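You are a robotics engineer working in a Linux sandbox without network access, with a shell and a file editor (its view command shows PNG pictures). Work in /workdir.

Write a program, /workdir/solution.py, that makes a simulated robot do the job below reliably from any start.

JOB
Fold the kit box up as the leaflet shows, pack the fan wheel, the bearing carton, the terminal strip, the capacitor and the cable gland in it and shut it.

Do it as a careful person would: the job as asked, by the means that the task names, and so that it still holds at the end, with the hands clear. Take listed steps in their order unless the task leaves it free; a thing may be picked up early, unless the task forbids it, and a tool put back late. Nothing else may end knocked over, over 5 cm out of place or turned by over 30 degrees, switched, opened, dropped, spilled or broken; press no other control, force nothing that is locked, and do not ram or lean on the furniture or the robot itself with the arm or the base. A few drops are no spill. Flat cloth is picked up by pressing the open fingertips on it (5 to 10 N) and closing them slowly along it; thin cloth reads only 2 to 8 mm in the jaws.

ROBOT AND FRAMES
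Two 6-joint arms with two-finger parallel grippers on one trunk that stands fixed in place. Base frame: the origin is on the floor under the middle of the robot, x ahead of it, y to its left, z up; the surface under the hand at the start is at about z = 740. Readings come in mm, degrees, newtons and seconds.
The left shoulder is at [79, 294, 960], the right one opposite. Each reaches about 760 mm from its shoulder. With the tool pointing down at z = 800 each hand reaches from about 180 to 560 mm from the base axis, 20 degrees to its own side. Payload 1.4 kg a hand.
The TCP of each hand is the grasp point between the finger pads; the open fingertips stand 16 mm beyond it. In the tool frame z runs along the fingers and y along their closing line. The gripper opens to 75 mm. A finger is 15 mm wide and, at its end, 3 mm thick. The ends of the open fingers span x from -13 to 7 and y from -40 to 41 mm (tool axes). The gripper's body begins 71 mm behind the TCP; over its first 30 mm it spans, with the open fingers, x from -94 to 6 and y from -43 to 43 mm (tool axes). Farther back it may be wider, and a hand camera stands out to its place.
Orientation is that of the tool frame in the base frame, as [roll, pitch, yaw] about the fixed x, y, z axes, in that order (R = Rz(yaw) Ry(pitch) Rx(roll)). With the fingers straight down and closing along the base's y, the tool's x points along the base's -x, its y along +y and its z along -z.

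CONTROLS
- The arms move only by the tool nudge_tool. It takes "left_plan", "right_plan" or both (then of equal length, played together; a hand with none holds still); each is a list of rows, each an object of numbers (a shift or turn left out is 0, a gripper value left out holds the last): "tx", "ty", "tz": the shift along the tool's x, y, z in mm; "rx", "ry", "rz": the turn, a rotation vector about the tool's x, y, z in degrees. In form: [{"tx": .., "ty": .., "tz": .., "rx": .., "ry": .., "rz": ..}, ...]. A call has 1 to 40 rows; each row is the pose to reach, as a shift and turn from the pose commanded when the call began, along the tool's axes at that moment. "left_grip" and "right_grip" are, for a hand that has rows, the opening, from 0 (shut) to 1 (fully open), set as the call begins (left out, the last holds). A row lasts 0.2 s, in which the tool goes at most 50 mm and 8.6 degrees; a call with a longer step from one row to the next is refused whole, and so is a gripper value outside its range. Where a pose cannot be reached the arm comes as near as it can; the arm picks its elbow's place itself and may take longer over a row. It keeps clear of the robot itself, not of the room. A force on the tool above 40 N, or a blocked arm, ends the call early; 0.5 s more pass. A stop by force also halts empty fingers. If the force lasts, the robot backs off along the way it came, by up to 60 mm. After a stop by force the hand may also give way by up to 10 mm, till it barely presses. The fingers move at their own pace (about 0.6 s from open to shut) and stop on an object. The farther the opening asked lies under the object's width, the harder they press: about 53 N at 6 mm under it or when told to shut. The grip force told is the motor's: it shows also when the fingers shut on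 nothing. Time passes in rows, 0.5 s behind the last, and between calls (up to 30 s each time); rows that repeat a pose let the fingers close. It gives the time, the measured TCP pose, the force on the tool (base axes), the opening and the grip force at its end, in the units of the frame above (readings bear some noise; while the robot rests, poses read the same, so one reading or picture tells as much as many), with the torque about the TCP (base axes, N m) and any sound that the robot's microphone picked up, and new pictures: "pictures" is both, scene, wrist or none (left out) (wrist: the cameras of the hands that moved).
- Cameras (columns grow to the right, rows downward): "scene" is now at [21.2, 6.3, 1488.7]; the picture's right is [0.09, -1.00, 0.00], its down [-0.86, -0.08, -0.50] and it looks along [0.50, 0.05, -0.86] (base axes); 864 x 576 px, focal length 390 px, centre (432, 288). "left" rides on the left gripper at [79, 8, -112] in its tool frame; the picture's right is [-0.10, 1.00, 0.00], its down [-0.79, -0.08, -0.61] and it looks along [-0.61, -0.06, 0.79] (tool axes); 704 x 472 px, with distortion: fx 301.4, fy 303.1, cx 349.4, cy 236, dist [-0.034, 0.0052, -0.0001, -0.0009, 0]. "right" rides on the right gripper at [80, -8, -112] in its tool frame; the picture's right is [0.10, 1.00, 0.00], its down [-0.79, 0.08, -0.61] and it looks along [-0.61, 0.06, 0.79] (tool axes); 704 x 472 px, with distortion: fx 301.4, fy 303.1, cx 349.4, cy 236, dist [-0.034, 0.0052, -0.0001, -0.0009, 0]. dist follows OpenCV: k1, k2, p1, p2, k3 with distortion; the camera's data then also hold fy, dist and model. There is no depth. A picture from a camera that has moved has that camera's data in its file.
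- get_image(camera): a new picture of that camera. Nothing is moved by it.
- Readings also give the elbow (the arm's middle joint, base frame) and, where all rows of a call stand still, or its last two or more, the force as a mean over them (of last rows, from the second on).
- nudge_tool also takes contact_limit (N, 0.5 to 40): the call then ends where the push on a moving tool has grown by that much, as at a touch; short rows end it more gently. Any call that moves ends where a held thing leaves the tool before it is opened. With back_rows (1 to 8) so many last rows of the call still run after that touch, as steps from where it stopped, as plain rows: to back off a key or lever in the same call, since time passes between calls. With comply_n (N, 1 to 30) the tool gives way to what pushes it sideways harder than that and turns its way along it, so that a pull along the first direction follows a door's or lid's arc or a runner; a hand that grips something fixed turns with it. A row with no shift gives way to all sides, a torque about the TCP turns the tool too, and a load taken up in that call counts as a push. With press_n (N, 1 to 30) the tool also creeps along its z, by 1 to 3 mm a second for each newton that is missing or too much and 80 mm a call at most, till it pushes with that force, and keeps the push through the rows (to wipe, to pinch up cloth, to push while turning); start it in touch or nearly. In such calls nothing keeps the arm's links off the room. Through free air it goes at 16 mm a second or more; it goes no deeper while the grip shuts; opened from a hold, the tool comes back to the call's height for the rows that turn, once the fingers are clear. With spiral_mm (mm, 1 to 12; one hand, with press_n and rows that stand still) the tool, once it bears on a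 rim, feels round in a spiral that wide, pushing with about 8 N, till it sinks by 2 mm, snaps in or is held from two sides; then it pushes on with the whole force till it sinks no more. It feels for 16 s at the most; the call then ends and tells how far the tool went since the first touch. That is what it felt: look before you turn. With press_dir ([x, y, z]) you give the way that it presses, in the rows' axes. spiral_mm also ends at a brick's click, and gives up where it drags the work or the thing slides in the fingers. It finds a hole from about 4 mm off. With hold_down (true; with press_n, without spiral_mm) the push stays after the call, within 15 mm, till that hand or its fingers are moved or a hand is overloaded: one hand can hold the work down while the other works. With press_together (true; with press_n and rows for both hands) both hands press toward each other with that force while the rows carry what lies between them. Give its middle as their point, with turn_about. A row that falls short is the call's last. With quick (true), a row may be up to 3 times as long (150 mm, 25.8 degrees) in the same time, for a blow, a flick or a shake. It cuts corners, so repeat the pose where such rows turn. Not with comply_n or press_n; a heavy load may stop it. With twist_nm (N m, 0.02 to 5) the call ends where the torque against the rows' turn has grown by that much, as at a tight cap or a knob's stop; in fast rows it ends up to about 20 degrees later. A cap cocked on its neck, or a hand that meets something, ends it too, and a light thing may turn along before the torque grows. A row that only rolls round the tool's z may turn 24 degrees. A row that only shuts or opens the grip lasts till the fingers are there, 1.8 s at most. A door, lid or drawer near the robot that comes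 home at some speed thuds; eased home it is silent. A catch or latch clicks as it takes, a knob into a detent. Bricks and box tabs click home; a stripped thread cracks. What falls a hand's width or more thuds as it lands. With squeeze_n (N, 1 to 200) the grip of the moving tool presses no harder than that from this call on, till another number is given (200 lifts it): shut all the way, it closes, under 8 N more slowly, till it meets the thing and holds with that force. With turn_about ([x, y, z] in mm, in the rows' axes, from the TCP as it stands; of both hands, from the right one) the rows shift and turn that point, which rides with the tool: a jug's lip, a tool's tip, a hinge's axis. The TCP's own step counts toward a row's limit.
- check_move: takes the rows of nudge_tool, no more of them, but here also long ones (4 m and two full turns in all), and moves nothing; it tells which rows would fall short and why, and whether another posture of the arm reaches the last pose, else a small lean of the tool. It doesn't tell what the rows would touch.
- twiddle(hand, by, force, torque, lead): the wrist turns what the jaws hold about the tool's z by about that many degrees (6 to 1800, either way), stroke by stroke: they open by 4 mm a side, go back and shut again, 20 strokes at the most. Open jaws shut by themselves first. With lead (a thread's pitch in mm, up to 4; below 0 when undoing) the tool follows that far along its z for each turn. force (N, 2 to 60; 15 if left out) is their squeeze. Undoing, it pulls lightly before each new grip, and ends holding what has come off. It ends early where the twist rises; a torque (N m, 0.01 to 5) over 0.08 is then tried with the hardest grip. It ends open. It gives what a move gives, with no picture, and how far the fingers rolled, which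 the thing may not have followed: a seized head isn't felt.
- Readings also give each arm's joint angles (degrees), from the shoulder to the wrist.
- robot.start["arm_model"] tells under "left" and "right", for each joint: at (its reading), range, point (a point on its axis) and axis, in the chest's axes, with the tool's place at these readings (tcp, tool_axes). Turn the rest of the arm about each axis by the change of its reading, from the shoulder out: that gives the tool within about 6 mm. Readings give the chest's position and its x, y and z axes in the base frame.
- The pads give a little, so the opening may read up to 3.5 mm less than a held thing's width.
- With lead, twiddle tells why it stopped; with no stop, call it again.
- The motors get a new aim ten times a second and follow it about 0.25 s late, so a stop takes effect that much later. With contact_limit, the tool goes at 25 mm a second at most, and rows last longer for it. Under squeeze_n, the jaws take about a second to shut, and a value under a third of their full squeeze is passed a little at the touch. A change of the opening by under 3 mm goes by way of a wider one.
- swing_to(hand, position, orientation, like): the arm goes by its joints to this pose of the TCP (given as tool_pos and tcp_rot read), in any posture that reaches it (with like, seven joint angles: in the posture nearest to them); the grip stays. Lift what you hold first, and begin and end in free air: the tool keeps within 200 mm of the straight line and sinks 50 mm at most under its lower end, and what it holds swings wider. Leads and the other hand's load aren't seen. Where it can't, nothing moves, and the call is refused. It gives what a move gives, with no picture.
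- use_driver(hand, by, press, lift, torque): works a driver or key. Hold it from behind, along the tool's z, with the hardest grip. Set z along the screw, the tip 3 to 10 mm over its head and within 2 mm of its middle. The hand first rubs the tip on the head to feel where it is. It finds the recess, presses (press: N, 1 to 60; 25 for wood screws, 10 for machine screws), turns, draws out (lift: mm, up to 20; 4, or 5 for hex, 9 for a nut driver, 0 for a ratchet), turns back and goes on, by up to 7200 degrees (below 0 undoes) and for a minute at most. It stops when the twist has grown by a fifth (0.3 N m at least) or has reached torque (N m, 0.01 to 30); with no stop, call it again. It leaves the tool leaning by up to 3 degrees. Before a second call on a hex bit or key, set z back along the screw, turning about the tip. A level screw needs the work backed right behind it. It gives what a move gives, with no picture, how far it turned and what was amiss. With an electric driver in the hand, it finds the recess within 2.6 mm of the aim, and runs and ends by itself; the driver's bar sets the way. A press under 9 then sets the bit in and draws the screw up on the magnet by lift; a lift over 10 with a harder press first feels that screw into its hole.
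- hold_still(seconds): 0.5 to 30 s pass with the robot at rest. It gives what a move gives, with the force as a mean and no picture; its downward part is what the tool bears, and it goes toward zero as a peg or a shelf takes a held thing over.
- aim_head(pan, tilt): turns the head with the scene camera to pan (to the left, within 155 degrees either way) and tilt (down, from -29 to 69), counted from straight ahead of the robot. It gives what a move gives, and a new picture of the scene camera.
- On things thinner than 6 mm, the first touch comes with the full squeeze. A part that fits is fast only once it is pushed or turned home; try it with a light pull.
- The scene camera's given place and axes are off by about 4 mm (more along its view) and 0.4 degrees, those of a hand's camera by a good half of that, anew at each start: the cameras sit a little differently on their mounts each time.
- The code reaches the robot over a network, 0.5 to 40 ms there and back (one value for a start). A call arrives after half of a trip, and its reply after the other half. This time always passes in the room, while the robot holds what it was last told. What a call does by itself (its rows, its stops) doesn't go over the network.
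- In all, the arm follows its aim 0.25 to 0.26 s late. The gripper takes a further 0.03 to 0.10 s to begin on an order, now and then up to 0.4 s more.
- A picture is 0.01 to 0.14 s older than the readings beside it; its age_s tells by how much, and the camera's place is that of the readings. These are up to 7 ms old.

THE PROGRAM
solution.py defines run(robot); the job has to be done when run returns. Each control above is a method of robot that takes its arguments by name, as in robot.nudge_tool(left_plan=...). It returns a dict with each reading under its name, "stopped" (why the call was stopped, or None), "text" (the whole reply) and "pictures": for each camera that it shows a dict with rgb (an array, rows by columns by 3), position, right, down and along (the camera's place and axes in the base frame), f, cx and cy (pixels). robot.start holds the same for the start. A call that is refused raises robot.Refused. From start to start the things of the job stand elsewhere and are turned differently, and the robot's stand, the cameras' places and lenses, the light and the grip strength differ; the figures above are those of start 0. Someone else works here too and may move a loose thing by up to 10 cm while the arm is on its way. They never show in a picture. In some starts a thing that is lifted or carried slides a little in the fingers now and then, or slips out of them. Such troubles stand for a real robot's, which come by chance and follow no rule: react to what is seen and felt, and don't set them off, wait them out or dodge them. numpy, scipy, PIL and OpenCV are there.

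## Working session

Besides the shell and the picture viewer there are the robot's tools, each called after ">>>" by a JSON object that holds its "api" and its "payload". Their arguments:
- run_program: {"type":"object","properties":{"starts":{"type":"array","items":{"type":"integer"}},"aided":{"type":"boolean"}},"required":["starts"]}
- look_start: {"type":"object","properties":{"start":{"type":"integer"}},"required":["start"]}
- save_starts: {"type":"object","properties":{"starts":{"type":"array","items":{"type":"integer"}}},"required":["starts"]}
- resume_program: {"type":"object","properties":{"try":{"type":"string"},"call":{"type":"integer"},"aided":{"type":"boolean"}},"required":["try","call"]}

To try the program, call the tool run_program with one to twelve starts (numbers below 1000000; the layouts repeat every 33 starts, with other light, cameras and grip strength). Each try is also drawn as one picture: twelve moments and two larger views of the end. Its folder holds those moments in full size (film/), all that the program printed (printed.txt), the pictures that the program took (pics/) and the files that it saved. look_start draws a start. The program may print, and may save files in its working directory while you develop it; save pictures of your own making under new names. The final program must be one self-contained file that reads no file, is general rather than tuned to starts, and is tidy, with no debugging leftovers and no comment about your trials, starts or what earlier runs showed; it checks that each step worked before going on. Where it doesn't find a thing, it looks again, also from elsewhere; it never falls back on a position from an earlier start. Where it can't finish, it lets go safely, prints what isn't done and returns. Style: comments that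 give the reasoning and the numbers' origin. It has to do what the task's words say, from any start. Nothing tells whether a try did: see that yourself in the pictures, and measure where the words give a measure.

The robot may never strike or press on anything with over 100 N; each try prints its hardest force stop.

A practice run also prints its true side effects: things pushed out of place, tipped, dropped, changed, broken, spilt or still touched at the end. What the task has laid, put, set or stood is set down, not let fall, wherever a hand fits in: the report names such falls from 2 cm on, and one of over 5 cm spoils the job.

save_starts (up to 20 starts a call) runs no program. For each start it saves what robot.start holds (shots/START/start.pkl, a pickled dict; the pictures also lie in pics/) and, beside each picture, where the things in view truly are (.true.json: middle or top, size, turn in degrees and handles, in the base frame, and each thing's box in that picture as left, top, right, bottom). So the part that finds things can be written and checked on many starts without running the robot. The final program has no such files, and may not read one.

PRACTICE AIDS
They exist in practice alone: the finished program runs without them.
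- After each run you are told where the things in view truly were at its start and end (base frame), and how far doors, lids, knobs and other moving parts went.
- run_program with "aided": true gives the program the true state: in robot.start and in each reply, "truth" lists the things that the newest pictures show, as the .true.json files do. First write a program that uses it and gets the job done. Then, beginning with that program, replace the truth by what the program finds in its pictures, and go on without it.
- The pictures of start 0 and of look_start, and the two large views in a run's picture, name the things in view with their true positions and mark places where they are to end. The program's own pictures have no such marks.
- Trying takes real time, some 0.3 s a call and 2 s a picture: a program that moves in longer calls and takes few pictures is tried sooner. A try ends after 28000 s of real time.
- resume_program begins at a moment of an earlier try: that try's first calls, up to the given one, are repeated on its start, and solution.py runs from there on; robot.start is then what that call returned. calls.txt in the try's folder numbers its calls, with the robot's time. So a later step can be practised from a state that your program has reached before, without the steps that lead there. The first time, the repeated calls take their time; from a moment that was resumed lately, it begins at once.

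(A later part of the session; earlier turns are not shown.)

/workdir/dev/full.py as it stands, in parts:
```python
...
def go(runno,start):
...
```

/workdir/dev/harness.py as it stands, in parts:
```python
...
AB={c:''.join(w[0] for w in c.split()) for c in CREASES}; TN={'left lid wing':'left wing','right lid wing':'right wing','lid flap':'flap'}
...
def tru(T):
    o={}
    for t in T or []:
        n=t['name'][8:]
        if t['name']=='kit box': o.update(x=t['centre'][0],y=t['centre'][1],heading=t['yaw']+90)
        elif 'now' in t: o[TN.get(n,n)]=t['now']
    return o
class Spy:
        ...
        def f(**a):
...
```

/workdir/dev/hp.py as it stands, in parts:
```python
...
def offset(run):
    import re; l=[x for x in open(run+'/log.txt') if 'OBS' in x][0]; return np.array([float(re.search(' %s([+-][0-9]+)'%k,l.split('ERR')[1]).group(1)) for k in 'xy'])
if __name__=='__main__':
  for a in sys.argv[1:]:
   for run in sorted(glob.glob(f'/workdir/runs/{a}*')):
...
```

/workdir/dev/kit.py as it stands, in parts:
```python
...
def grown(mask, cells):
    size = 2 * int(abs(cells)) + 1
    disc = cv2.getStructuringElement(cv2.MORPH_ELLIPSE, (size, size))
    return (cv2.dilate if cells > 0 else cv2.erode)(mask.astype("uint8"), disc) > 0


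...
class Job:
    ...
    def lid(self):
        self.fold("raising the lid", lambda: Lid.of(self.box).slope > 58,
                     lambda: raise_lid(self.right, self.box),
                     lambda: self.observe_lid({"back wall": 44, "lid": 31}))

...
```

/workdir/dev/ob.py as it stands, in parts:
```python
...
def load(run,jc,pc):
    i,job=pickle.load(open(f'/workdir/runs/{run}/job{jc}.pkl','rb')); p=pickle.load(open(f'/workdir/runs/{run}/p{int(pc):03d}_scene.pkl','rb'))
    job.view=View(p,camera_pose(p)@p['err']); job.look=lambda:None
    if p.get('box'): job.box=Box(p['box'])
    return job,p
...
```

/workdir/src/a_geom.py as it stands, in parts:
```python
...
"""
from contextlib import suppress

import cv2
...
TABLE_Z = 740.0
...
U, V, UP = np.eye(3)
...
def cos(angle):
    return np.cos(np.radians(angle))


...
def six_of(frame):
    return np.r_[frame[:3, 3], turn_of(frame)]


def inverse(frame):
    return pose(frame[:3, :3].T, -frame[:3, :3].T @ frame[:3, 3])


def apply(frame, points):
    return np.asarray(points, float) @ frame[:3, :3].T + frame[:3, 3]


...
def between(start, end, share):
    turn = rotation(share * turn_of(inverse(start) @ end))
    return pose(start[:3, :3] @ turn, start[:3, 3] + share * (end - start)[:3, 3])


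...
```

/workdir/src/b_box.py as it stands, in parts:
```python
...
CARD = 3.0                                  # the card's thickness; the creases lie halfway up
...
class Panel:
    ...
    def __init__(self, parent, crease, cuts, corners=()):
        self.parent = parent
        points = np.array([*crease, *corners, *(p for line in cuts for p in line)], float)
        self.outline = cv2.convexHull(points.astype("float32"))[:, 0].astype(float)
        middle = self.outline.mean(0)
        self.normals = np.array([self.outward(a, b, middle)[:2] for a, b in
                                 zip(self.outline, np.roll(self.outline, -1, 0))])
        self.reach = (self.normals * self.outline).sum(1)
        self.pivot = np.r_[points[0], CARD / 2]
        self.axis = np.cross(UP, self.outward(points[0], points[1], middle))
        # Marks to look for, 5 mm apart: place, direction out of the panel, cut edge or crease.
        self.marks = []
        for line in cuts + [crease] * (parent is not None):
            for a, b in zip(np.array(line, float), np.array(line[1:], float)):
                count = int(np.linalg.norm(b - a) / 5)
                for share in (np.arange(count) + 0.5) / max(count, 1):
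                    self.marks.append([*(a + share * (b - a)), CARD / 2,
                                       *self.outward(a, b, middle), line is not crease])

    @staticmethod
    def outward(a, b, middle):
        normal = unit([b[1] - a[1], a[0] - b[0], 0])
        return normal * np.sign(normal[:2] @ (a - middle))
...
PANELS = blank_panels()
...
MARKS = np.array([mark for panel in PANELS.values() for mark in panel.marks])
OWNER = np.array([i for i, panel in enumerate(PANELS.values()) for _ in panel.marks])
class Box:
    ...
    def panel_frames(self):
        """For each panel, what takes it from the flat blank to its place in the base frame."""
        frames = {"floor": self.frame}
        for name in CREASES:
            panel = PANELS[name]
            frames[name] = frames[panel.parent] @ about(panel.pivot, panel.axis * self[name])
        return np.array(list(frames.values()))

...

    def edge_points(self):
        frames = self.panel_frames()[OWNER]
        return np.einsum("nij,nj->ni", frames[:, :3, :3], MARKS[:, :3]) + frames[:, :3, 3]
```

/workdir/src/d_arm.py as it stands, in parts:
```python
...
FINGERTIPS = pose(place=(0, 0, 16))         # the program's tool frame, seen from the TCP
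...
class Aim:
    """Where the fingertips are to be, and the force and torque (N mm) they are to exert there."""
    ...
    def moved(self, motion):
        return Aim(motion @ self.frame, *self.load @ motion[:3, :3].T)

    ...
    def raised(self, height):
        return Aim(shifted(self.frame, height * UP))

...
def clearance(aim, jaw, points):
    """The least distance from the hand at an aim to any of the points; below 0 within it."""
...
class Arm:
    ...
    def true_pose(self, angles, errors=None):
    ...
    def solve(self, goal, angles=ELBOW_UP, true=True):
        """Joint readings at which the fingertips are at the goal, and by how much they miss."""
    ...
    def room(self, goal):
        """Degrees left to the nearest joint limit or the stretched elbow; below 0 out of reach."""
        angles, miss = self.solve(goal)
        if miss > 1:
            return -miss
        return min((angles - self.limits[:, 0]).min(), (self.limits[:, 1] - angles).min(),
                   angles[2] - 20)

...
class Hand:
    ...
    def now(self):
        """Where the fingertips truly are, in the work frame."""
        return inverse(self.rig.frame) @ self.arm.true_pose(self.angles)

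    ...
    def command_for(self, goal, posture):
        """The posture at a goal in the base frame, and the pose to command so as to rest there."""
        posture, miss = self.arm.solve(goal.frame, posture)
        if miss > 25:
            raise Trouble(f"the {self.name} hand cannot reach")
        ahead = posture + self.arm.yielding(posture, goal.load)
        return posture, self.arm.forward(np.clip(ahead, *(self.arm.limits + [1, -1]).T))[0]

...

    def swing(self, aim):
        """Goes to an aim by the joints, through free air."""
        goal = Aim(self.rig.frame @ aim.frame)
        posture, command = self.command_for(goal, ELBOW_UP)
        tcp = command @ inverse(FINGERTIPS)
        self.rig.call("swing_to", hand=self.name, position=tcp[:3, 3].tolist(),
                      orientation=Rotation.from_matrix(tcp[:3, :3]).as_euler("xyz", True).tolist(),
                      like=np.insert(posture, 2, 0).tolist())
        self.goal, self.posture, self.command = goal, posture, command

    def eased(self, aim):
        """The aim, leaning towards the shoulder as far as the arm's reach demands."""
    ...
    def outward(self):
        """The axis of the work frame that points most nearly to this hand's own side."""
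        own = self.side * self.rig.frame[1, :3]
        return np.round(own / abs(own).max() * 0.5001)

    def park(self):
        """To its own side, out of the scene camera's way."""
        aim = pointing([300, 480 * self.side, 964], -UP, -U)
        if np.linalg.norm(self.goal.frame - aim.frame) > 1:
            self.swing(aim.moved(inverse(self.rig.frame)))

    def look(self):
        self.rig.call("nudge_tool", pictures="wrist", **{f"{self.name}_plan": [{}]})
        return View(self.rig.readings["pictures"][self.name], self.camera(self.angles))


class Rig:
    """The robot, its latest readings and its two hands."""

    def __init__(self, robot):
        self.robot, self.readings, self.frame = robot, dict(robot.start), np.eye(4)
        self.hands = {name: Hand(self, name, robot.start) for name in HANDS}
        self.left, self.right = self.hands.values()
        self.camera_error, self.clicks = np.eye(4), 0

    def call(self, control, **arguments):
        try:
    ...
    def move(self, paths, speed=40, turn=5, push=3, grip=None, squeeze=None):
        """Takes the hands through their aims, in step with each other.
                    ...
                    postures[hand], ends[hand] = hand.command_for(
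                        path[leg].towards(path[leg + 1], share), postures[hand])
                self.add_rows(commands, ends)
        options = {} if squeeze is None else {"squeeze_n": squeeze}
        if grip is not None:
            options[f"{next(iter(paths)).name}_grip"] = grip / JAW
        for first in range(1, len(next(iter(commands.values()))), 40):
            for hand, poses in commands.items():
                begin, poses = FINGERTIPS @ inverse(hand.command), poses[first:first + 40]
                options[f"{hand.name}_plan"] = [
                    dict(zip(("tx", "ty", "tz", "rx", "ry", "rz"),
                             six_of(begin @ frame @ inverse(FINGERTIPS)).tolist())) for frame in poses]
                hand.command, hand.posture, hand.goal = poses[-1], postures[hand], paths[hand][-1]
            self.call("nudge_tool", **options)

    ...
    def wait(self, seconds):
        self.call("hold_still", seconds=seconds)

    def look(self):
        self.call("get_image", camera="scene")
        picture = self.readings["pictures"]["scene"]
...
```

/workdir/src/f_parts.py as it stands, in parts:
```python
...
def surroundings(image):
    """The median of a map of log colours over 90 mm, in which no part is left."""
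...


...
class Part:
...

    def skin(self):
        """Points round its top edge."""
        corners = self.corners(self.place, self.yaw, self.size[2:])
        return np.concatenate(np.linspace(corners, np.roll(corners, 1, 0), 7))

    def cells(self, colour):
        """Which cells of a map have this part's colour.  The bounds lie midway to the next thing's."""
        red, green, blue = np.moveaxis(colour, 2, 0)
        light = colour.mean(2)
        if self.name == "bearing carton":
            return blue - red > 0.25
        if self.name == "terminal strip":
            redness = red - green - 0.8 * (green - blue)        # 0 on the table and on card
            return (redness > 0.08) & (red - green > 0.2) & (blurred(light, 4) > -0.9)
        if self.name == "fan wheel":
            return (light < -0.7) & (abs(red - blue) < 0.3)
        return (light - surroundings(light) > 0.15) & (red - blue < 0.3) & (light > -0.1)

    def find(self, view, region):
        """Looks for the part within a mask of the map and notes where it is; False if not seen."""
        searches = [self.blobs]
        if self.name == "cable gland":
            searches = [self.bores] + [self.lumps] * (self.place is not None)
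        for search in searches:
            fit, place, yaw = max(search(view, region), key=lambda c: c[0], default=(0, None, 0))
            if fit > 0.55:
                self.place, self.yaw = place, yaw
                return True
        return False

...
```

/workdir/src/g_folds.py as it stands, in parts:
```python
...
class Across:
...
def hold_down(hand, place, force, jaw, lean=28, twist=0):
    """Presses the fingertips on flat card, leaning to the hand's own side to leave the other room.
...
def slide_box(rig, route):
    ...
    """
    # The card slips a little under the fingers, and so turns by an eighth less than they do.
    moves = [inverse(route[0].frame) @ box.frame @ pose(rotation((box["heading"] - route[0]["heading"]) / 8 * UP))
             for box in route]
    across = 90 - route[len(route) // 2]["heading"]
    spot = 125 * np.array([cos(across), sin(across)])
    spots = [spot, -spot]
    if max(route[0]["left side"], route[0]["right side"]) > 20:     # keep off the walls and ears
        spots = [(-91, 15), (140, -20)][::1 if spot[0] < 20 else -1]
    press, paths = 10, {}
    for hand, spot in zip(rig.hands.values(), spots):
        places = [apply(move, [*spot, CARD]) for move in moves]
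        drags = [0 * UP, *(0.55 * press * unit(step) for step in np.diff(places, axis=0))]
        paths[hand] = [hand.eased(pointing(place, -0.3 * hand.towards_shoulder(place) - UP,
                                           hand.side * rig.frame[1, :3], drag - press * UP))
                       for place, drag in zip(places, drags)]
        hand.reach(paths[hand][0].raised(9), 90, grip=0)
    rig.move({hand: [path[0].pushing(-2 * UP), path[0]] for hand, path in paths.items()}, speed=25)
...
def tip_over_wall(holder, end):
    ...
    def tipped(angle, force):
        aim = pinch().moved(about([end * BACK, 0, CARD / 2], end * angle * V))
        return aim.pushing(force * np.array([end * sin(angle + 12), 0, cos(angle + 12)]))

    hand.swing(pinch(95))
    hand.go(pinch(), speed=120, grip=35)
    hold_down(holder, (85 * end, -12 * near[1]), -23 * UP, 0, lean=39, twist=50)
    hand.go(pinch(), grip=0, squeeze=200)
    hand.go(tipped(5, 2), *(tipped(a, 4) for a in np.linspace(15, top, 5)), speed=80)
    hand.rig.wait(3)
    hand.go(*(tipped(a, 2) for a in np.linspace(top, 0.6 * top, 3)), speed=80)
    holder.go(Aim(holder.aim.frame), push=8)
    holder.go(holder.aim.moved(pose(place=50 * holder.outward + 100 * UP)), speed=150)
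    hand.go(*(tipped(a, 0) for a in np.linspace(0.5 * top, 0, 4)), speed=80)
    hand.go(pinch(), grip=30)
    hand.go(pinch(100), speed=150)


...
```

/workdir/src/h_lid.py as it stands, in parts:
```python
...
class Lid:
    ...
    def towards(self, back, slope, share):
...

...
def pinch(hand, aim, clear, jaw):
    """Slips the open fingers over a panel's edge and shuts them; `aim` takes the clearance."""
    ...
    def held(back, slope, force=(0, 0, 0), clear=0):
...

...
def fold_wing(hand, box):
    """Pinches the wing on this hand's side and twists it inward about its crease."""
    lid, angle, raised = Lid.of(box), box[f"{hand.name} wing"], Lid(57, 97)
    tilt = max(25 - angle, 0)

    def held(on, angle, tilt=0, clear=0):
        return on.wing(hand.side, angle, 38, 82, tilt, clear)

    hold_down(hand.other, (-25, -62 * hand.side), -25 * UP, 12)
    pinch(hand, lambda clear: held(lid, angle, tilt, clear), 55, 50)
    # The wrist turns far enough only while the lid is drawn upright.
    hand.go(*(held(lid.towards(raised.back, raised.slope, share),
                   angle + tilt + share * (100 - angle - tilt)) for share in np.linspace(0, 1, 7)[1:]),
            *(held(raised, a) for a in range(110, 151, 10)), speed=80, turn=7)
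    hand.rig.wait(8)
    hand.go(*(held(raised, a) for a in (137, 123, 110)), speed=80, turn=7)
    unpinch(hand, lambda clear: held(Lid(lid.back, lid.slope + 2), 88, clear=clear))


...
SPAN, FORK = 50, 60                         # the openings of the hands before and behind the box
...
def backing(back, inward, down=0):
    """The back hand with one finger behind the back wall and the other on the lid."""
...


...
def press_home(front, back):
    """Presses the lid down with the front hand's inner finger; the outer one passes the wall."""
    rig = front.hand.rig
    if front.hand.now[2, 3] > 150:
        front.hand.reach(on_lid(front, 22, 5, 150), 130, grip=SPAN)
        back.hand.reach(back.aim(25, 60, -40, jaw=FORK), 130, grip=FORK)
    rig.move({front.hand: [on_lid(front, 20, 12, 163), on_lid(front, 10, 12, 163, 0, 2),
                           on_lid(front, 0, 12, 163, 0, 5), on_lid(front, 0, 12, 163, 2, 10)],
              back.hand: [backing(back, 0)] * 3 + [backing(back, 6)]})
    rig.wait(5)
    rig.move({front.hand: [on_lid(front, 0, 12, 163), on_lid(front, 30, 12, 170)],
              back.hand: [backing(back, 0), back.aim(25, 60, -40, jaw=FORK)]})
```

View /workdir/pics/a.png

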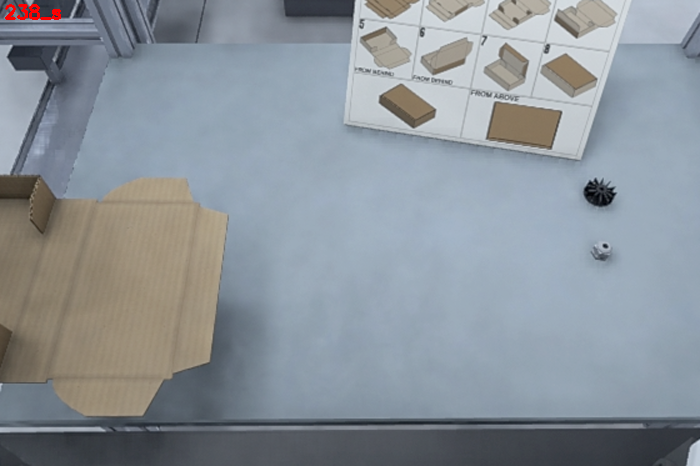

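```bash
cd /workdir; cp -r src src_086; grep -h "press_home" runs/086_start{5,9,15}/log.txt runs/085_start2/log.txt | cut -c1-200 | head -30; python - <<'E'
import sys,glob,pickle; sys.path.insert(0,'dev')
from harness import *
for d in ['086_start5','086_start9','086_start15','085_start2','086_start3','086_start7']:
    L=open(f'runs/{d}/log.txt').read().split('\n')
    marks=[(int(l.split()[1]),' '.join(l.split()[2:])) for l in L if l.startswith('==') and any(k in l for k in('the flap','fan','turn the lid','shut the'))]
    out=[]
    for n,name in marks:
        fs=[f for f in sorted(glob.glob(f'runs/{d}/p*_scene.pkl')) if int(f[-13:-10])<=n]
        t=tru(pickle.load(open(fs[-1],'rb'))['truth']); out.append(name[:12]+' '+' '.join('%s=%.0f'%(AB[k],t.get(k,0)) for k in('back wall','lid','flap','left wing','right wing')))
    print(d,' | '.join(out))
E
```

```text
451 nudge press_home:1471 |l aim[-70 0 43] got[-73.1 -2.7 36.9] rot[0 0 0] F[3 1 -8] jaw50.0 |r aim[47 0 54] got[44.7 -2.2 54.2] rot[0 0 0] F[-5 0 1] jaw60.2 x=372 y=-35 h=268 wt=81 fw=89 iw=98 f=85 b
452 hold_ press_home:1474 x=372 y=-35 h=268 wt=81 fw=90 iw=98 f=84 bw=87 l=95 rbe=89 lbe=90 rw=88 rs=90
453 nudge press_home:1475 |l aim[-71 0 109] got[-72.5 -0.2 105.1] rot[0 0 0] F[1 0 0] jaw50.3 |r aim[72 0 79] got[70.4 -1.6 75.8] rot[-1 0 0] F[0 1 0] jaw59.9 x=372 y=-34 h=268 bw=87 wt=81 l=95 iw=98 
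457 swing press_home:1469 x=372 y=-34 h=268 wt=81 l=95 iw=98 fw=89 f=84 rw=88 rs=90 bw=87 lw=88 ls=90
458 nudge press_home:1469 |l aim[-56 0 86] got[-54.7 -0.8 89. ] rot[0 0 0] F[0 -2 1] jaw50.3 x=372 y=-34 h=268 wt=81 iw=98 fw=89 f=84 l=95 rw=88 rs=90 bw=87 lw=88 ls=90
459 swing press_home:1470 x=372 y=-34 h=268 wt=81 iw=98 fw=89 f=84 l=95 bw=87 rw=88 rs=90 lbe=90 rbe=89
460 nudge press_home:1470 |r aim[70 0 79] got[69.9 1.1 81. ] rot[1 0 0] F[-1 2 0] jaw59.9 x=372 y=-34 h=268 wt=81 bw=87 iw=98 fw=89 f=84 l=95 rbe=89 lbe=90 rw=88 rs=90
461 nudge press_home:1471 |l aim[-72 0 43] got[-75.6 -5.6 35.3] rot[-1 1 0] F[3 -1 -6] jaw50.2 |r aim[45 0 54] got[43.2 0.5 57.4] rot[0 0 0] F[-6 2 -1] jaw60.0 x=372 y=-32 h=268 wt=81 fw=89 iw=98 f=84
462 hold_ press_home:1474 x=373 y=-31 h=268 wt=81 fw=89 iw=98 f=84 bw=88 l=96 rbe=90 lbe=90 rw=88 lw=88
463 nudge press_home:1475 |l aim[-73 0 109] got[-74.2 -1.9 104.4] rot[0 0 0] F[1 -1 0] jaw50.5 |r aim[70 0 79] got[70.1 -0.3 76.1] rot[0 0 0] F[-1 0 1] jaw59.7 x=373 y=-31 h=268 bw=87 wt=81 l=96 iw=98
467 swing press_home:1469 x=373 y=-31 h=268 wt=81 l=96 iw=98 fw=89 f=84 rw=88 rs=90 bw=87 lw=88 ls=90
468 nudge press_home:1469 |l aim[-56 0 86] got[-55.7 -0.7 88.5] rot[0 0 0] F[-1 -1 -1] jaw50.5 x=373 y=-31 h=268 wt=81 iw=98 fw=89 f=84 l=96 rw=88 rs=90 bw=87 lw=88 ls=90
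469 swing press_home:1470 x=373 y=-31 h=268 wt=81 iw=98 fw=89 f=84 l=96 bw=87 rw=88 rs=90 lbe=90 lw=88
470 nudge press_home:1470 |r aim[70 0 79] got[68.6 0.4 83.5] rot[0 0 0] F[1 -1 0] jaw59.7 x=373 y=-31 h=268 wt=81 bw=87 iw=98 fw=89 f=84 l=96 rbe=89 lbe=90 rw=88 rs=90
471 nudge press_home:1471 |l aim[-72 0 43] got[-75.3 -4.1 35.1] rot[-1 1 0] F[3 0 -7] jaw50.1 |r aim[45 0 54] got[43.4 0.7 57.1] rot[0 0 0] F[-6 0 -3] jaw60.4 x=373 y=-29 h=268 wt=81 fw=89 iw=98 f=84 
472 hold_ press_home:1474 x=373 y=-29 h=268 wt=81 fw=89 iw=98 f=84 bw=87 l=96 lbe=90 rbe=89 lw=88 rw=88
473 nudge press_home:1475 |l aim[-73 0 109] got[-74.1 -1.4 105.2] rot[0 0 0] F[-1 0 2] jaw50.5 |r aim[70 0 79] got[70. -2. 75.9] rot[-1 0 0] F[0 1 0] jaw59.7 x=373 y=-29 h=268 bw=87 wt=81 l=96 iw=98 f
444 nudge press_home:1471 |l aim[-70 0 43] got[-70.8 -2.6 37.1] rot[0 0 0] F[5 2 -7] jaw50.1 |r aim[47 0 54] got[44.4 -0.4 55.2] rot[0 1 0] F[-5 -1 0] jaw60.2 x=381 y=-31 h=-90 wt=79 fw=90 iw=100 f=85
445 hold_ press_home:1474 x=381 y=-31 h=270 wt=79 fw=90 iw=100 f=84 bw=87 l=95 lfe=90 rbe=89 lbe=90 rw=88
446 nudge press_home:1475 |l aim[-71 0 109] got[-71.2 -0.8 105.7] rot[0 0 0] F[-1 -1 0] jaw50.3 |r aim[72 0 79] got[72.7 -1.7 74.9] rot[0 0 0] F[0 0 0] jaw59.7 x=381 y=-31 h=-90 bw=87 wt=79 l=95 iw=10
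450 swing press_home:1469 x=381 y=-31 h=-90 wt=79 l=95 iw=100 fw=90 f=84 lfe=90 rw=88 rs=90 lw=88 bw=87
451 nudge press_home:1469 |l aim[-56 0 86] got[-55.1 1.1 88.5] rot[0 0 0] F[0 -1 -1] jaw50.3 x=381 y=-31 h=-90 wt=79 iw=100 fw=90 f=84 l=95 lfe=90 rw=88 lw=88 bw=87 rs=90
452 swing press_home:1470 x=381 y=-31 h=-90 wt=79 iw=100 fw=90 f=84 l=95 lfe=90 bw=87 rw=88 lw=88 rbe=89
453 nudge press_home:1470 |r aim[70 0 79] got[68.9 0.3 81.5] rot[0 0 0] F[0 1 0] jaw59.7 x=381 y=-31 h=-90 wt=79 bw=87 iw=100 fw=90 f=84 l=95 rbe=89 lbe=90 lfe=90 rw=88
454 nudge press_home:1471 |l aim[-72 0 43] got[-73.8 -3.4 37.1] rot[-1 0 0] F[2 0 -7] jaw49.8 |r aim[45 0 54] got[44.5 1.6 58. ] rot[0 0 0] F[-6 0 0] jaw60.2 x=382 y=-29 h=270 wt=80 fw=90 iw=100 f=84 
455 hold_ press_home:1474 x=382 y=-28 h=270 wt=80 fw=90 iw=100 f=83 bw=87 l=95 lfe=90 lbe=89 rbe=89 lw=88
456 nudge press_home:1475 |l aim[-73 0 109] got[-74.3 -0.7 105.7] rot[0 0 0] F[-1 0 0] jaw49.9 |r aim[70 0 79] got[70.6 -1.3 75.5] rot[0 -1 0] F[0 0 0] jaw60.0 x=382 y=-28 h=270 bw=87 wt=80 l=95 iw=10
460 swing press_home:1469 x=382 y=-28 h=270 wt=80 l=95 iw=100 fw=90 f=83 lfe=90 rw=88 lw=88 rs=90 bw=87
461 nudge press_home:1469 |l aim[-56 0 86] got[-56.4 0.9 88.8] rot[0 0 0] F[0 2 -1] jaw49.9 x=382 y=-28 h=270 wt=80 iw=100 fw=90 f=83 l=95 lfe=90 rw=88 lw=88 rs=90 ls=90
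462 swing press_home:1470 x=382 y=-28 h=270 wt=80 iw=100 fw=90 f=83 l=95 lfe=90 bw=87 rw=88 lw=88 rbe=89
086_start5 fold the fla bw=0 l=0 f=0 lw=83 rw=83 | pack the fan bw=0 l=0 f=0 lw=83 rw=83 | turn the lid bw=0 l=0 f=0 lw=83 rw=83 | shut the lid bw=36 l=28 f=48 lw=83 rw=83
086_start9 fold the fla bw=0 l=0 f=0 lw=83 rw=84 | pack the fan bw=0 l=0 f=0 lw=83 rw=84 | turn the lid bw=0 l=0 f=0 lw=83 rw=84 | shut the lid bw=37 l=27 f=48 lw=83 rw=84
086_start15 fold the fla bw=0 l=0 f=0 lw=83 rw=83 | pack the fan bw=0 l=0 f=0 lw=83 rw=83 | turn the lid bw=0 l=0 f=0 lw=83 rw=83 | shut the lid bw=37 l=24 f=50 lw=83 rw=83
085_start2 pack the fan bw=0 l=0 f=0 lw=83 rw=84 | turn the lid bw=0 l=0 f=0 lw=83 rw=84 | shut the lid bw=34 l=29 f=50 lw=83 rw=84
086_start3 fold the fla bw=0 l=0 f=0 lw=84 rw=86 | pack the fan bw=0 l=0 f=0 lw=84 rw=86 | turn the lid bw=0 l=0 f=0 lw=84 rw=86
086_start7 fold the fla bw=0 l=0 f=0 lw=84 rw=84 | pack the fan bw=0 l=0 f=0 lw=84 rw=84 | turn the lid bw=0 l=0 f=0 lw=84 rw=84
```

```bash
cd /workdir; cat > dev/ed.py <<'E'
def ed(f,*pairs):
    s=open('/workdir/src/'+f).read()
    for a,b in zip(pairs[::2],pairs[1::2]):
        assert s.count(a)==1,(f,s.count(a),a[:70])
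        s=s.replace(a,b)
    open('/workdir/src/'+f,'w').write(s)
E
python - <<'E'
import sys; sys.path.insert(0,'dev')
from ed import ed
ed('a_geom.py','from contextlib import suppress\n','import re\nfrom contextlib import suppress\n')
ed('b_box.py','''    def edge_points(self):
        frames = self.panel_frames()[OWNER]
        return np.einsum("nij,nj->ni", frames[:, :3, :3], MARKS[:, :3]) + frames[:, :3, 3]
''','''    def skin(self):
        """Points all over the card, for keeping the hands off it."""
        return np.concatenate([apply(frame, panel.skin)
                               for frame, panel in zip(self.panel_frames(), PANELS.values())])
''','''                                       *self.outward(a, b, middle), line is not crease])
''','''                                       *self.outward(a, b, middle), line is not crease])
        grid = np.mgrid[-170:280:16, -160:161:16].reshape(2, -1).T
        inner = grid[(grid @ self.normals.T <= self.reach).all(1)]
        self.skin = np.array([mark[:3] for mark in self.marks] + [[*p, CARD / 2] for p in inner])
''')
ed('d_arm.py','''    def swing(self, aim):
        """Goes to an aim by the joints, through free air."""
        goal = Aim(self.rig.frame @ aim.frame)
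''','''    def row(self, command):
        """A pose to command as a row of a plan."""
        step = six_of(FINGERTIPS @ inverse(self.command) @ command @ inverse(FINGERTIPS))
        return dict(zip(("tx", "ty", "tz", "rx", "ry", "rz"), step.tolist()))

    def feasible(self, aims):
        """The aims before the first at which the arm would meet the other arm or the trunk."""
        posture, plan = self.posture, []
        for aim in aims:
            posture, command = self.command_for(aim.moved(self.rig.frame), posture)
            plan.append(self.row(command))
        reply = self.rig.robot.check_move(**{f"{self.name}_plan": plan})
        short = re.search(r"fall short: row (\\d+)", reply["text"])
        return aims[:int(short[1]) - 1] if short else aims

    def leeway(self, *aims):
        """How near the hand comes to the box as the joints turn evenly from aim to aim."""
        postures = [self.arm.solve(self.rig.frame @ aim.frame)[0] for aim in aims]
        way = np.linspace(postures, postures[1:] + postures[-1:], 12).reshape(-1, 6)
        return min(clearance(Aim(self.arm.true_pose(angles)), self.jaw, self.rig.obstacles)
                   for angles in way)

    def swing(self, aim):
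        """Goes to an aim through free air, setting out or arriving higher if the box is between."""
        start, aim = Aim(self.aim.frame), Aim(aim.frame)
        wanted, ways = min(self.leeway(start), self.leeway(aim), 20) - 3, []
        for rise, drop in sorted(50 * np.mgrid[:4, :4].reshape(2, -1).T, key=sum):
            high = [self.eased(end.raised(z)) if z else end
                    for end, z in ((start, rise), (aim, drop))]
            if all(self.arm.room(self.rig.frame @ end.frame) > 0
                   for end, z in zip(high, (rise, drop)) if z):
                ways.append((self.leeway(start, *high, aim), high))
                if ways[-1][0] >= wanted:
                    break
        first, last = max(ways, key=lambda way: way[0])[1]
        if first is not start:
            self.go(first, speed=150)
        self.turn_joints(last)
        if last is not aim:
            self.go(aim, speed=150)

    def turn_joints(self, aim):
        goal = Aim(self.rig.frame @ aim.frame)
''','''        self.camera_error, self.clicks = np.eye(4), 0
''','''        self.camera_error, self.clicks = np.eye(4), 0
        self.obstacles = np.array([[400, 0, TABLE_Z]])
''','''                begin, poses = FINGERTIPS @ inverse(hand.command), poses[first:first + 40]
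                options[f"{hand.name}_plan"] = [
                    dict(zip(("tx", "ty", "tz", "rx", "ry", "rz"),
                             six_of(begin @ frame @ inverse(FINGERTIPS)).tolist())) for frame in poses]
                hand.command, hand.posture, hand.goal = poses[-1], postures[hand], paths[hand][-1]
''','''                poses = poses[first:first + 40]
                options[f"{hand.name}_plan"] = [hand.row(command) for command in poses]
                hand.command, hand.posture, hand.goal = poses[-1], postures[hand], paths[hand][-1]
''','''    def look(self):
        self.call("get_image", camera="scene")
''','''    def look(self):
        """A picture of the scene camera, with both hands out of its way."""
        with suppress(Trouble):             # the right arm may bar the left one's way
            self.left.park()
        self.right.park()
        self.left.park()
        self.call("get_image", camera="scene")
''')
ed('f_parts.py','''        return (light - surroundings(light) > 0.15) & (red - blue < 0.3) & (light > -0.1)
''','''        printed = grown(grown(blue - red > 0.25, 6), -6)        # the carton's white letters
        return (light - surroundings(light) > 0.15) & (red - blue < 0.3) & (light > -0.1) & ~printed
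''','''        for search in searches:
            fit, place, yaw = max(search(view, region), key=lambda c: c[0], default=(0, None, 0))
            if fit > 0.55:
''','''
        def worth(find):
            """Nobody moves a part by more than 100 mm, so a find far off must be a very good one."""
            far = self.place is not None and np.linalg.norm(find[1] - self.place) > 150
            return find[0] - 0.15 * far

        for search in searches:
            finds = [find for find in search(view, region) if worth(find) > 0.55]
            if finds:
                _, place, yaw = max(finds, key=worth)
''')
ed('g_folds.py','''        spots = [(-91, 15), (140, -20)][::1 if spot[0] < 20 else -1]
''','''        # Nearer than 262 mm the hand's body would meet the robot's.
        front = max(-91, *((262 - box["x"]) / max(cos(box["heading"]), 0.3) for box in route))
        spots = [(min(front, 0), 15), (140, -20)][::1 if spot[0] < 20 else -1]
''','''    hand.go(tipped(5, 2), *(tipped(a, 4) for a in np.linspace(15, top, 5)), speed=80)
    hand.rig.wait(3)
    hand.go(*(tipped(a, 2) for a in np.linspace(top, 0.6 * top, 3)), speed=80)
''','''    # One aim more is checked than is used, to keep a margin to the other arm.
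    way = hand.feasible([tipped(5, 2)] + [tipped(a, 4) for a in (12, 20, 28, 35, 38, 41, top, 46)])
    hand.go(*way[:-1] or way, speed=80)
    hand.rig.wait(3)
    hand.go(tipped(35, 2), tipped(0.6 * top, 2), speed=80)
''')
ed('h_lid.py','''    hold_down(hand.other, (-25, -62 * hand.side), -25 * UP, 12)
    pinch(hand, lambda clear: held(lid, angle, tilt, clear), 55, 50)
''','''    hold_down(hand.other, (-33, -64 * hand.side), -25 * UP, 0, twist=-28)
    pinch(hand, lambda clear: held(lid, angle, tilt, clear), 55, 50)
''','''    hand.go(*(held(lid.towards(raised.back, raised.slope, share),
                   angle + tilt + share * (100 - angle - tilt)) for share in np.linspace(0, 1, 7)[1:]),
            *(held(raised, a) for a in range(110, 151, 10)), speed=80, turn=7)
''','''    way = [held(lid.towards(raised.back, raised.slope, share),
                angle + tilt + share * (100 - angle - tilt)) for share in np.linspace(0, 1, 7)[1:]]
    way += [held(raised, a) for a in (110, 120, 130, 137, 143.5, 150)]
    hand.go(*hand.feasible(way) or way, speed=80, turn=7)
''','''    rig.wait(5)
    rig.move(''','''    rig.wait(5)
    home = front.hand.now[2, 3] < front.hand.aim.frame[2, 3]    # on a shut lid it gets 7 mm lower
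    rig.move(''','''              back.hand: [backing(back, 0), back.aim(25, 60, -40, jaw=FORK)]})
''','''              back.hand: [backing(back, 0), back.aim(25, 60, -40, jaw=FORK)]})
    return home
''','''    """Presses the lid down with the front hand's inner finger; the outer one passes the wall."""
''','''    """Presses the lid down with the front hand's inner finger, while the outer one passes the
    wall.  Tells whether the lid was felt to be right down."""
''')
E
grep -n "edge_points" src/*.py dev/harness.py dev/full.py dev/ob.py | head
```

```text
src/j_job.py:201:        things = np.concatenate([self.box.edge_points()] + [other.skin() for other in self.parts
```

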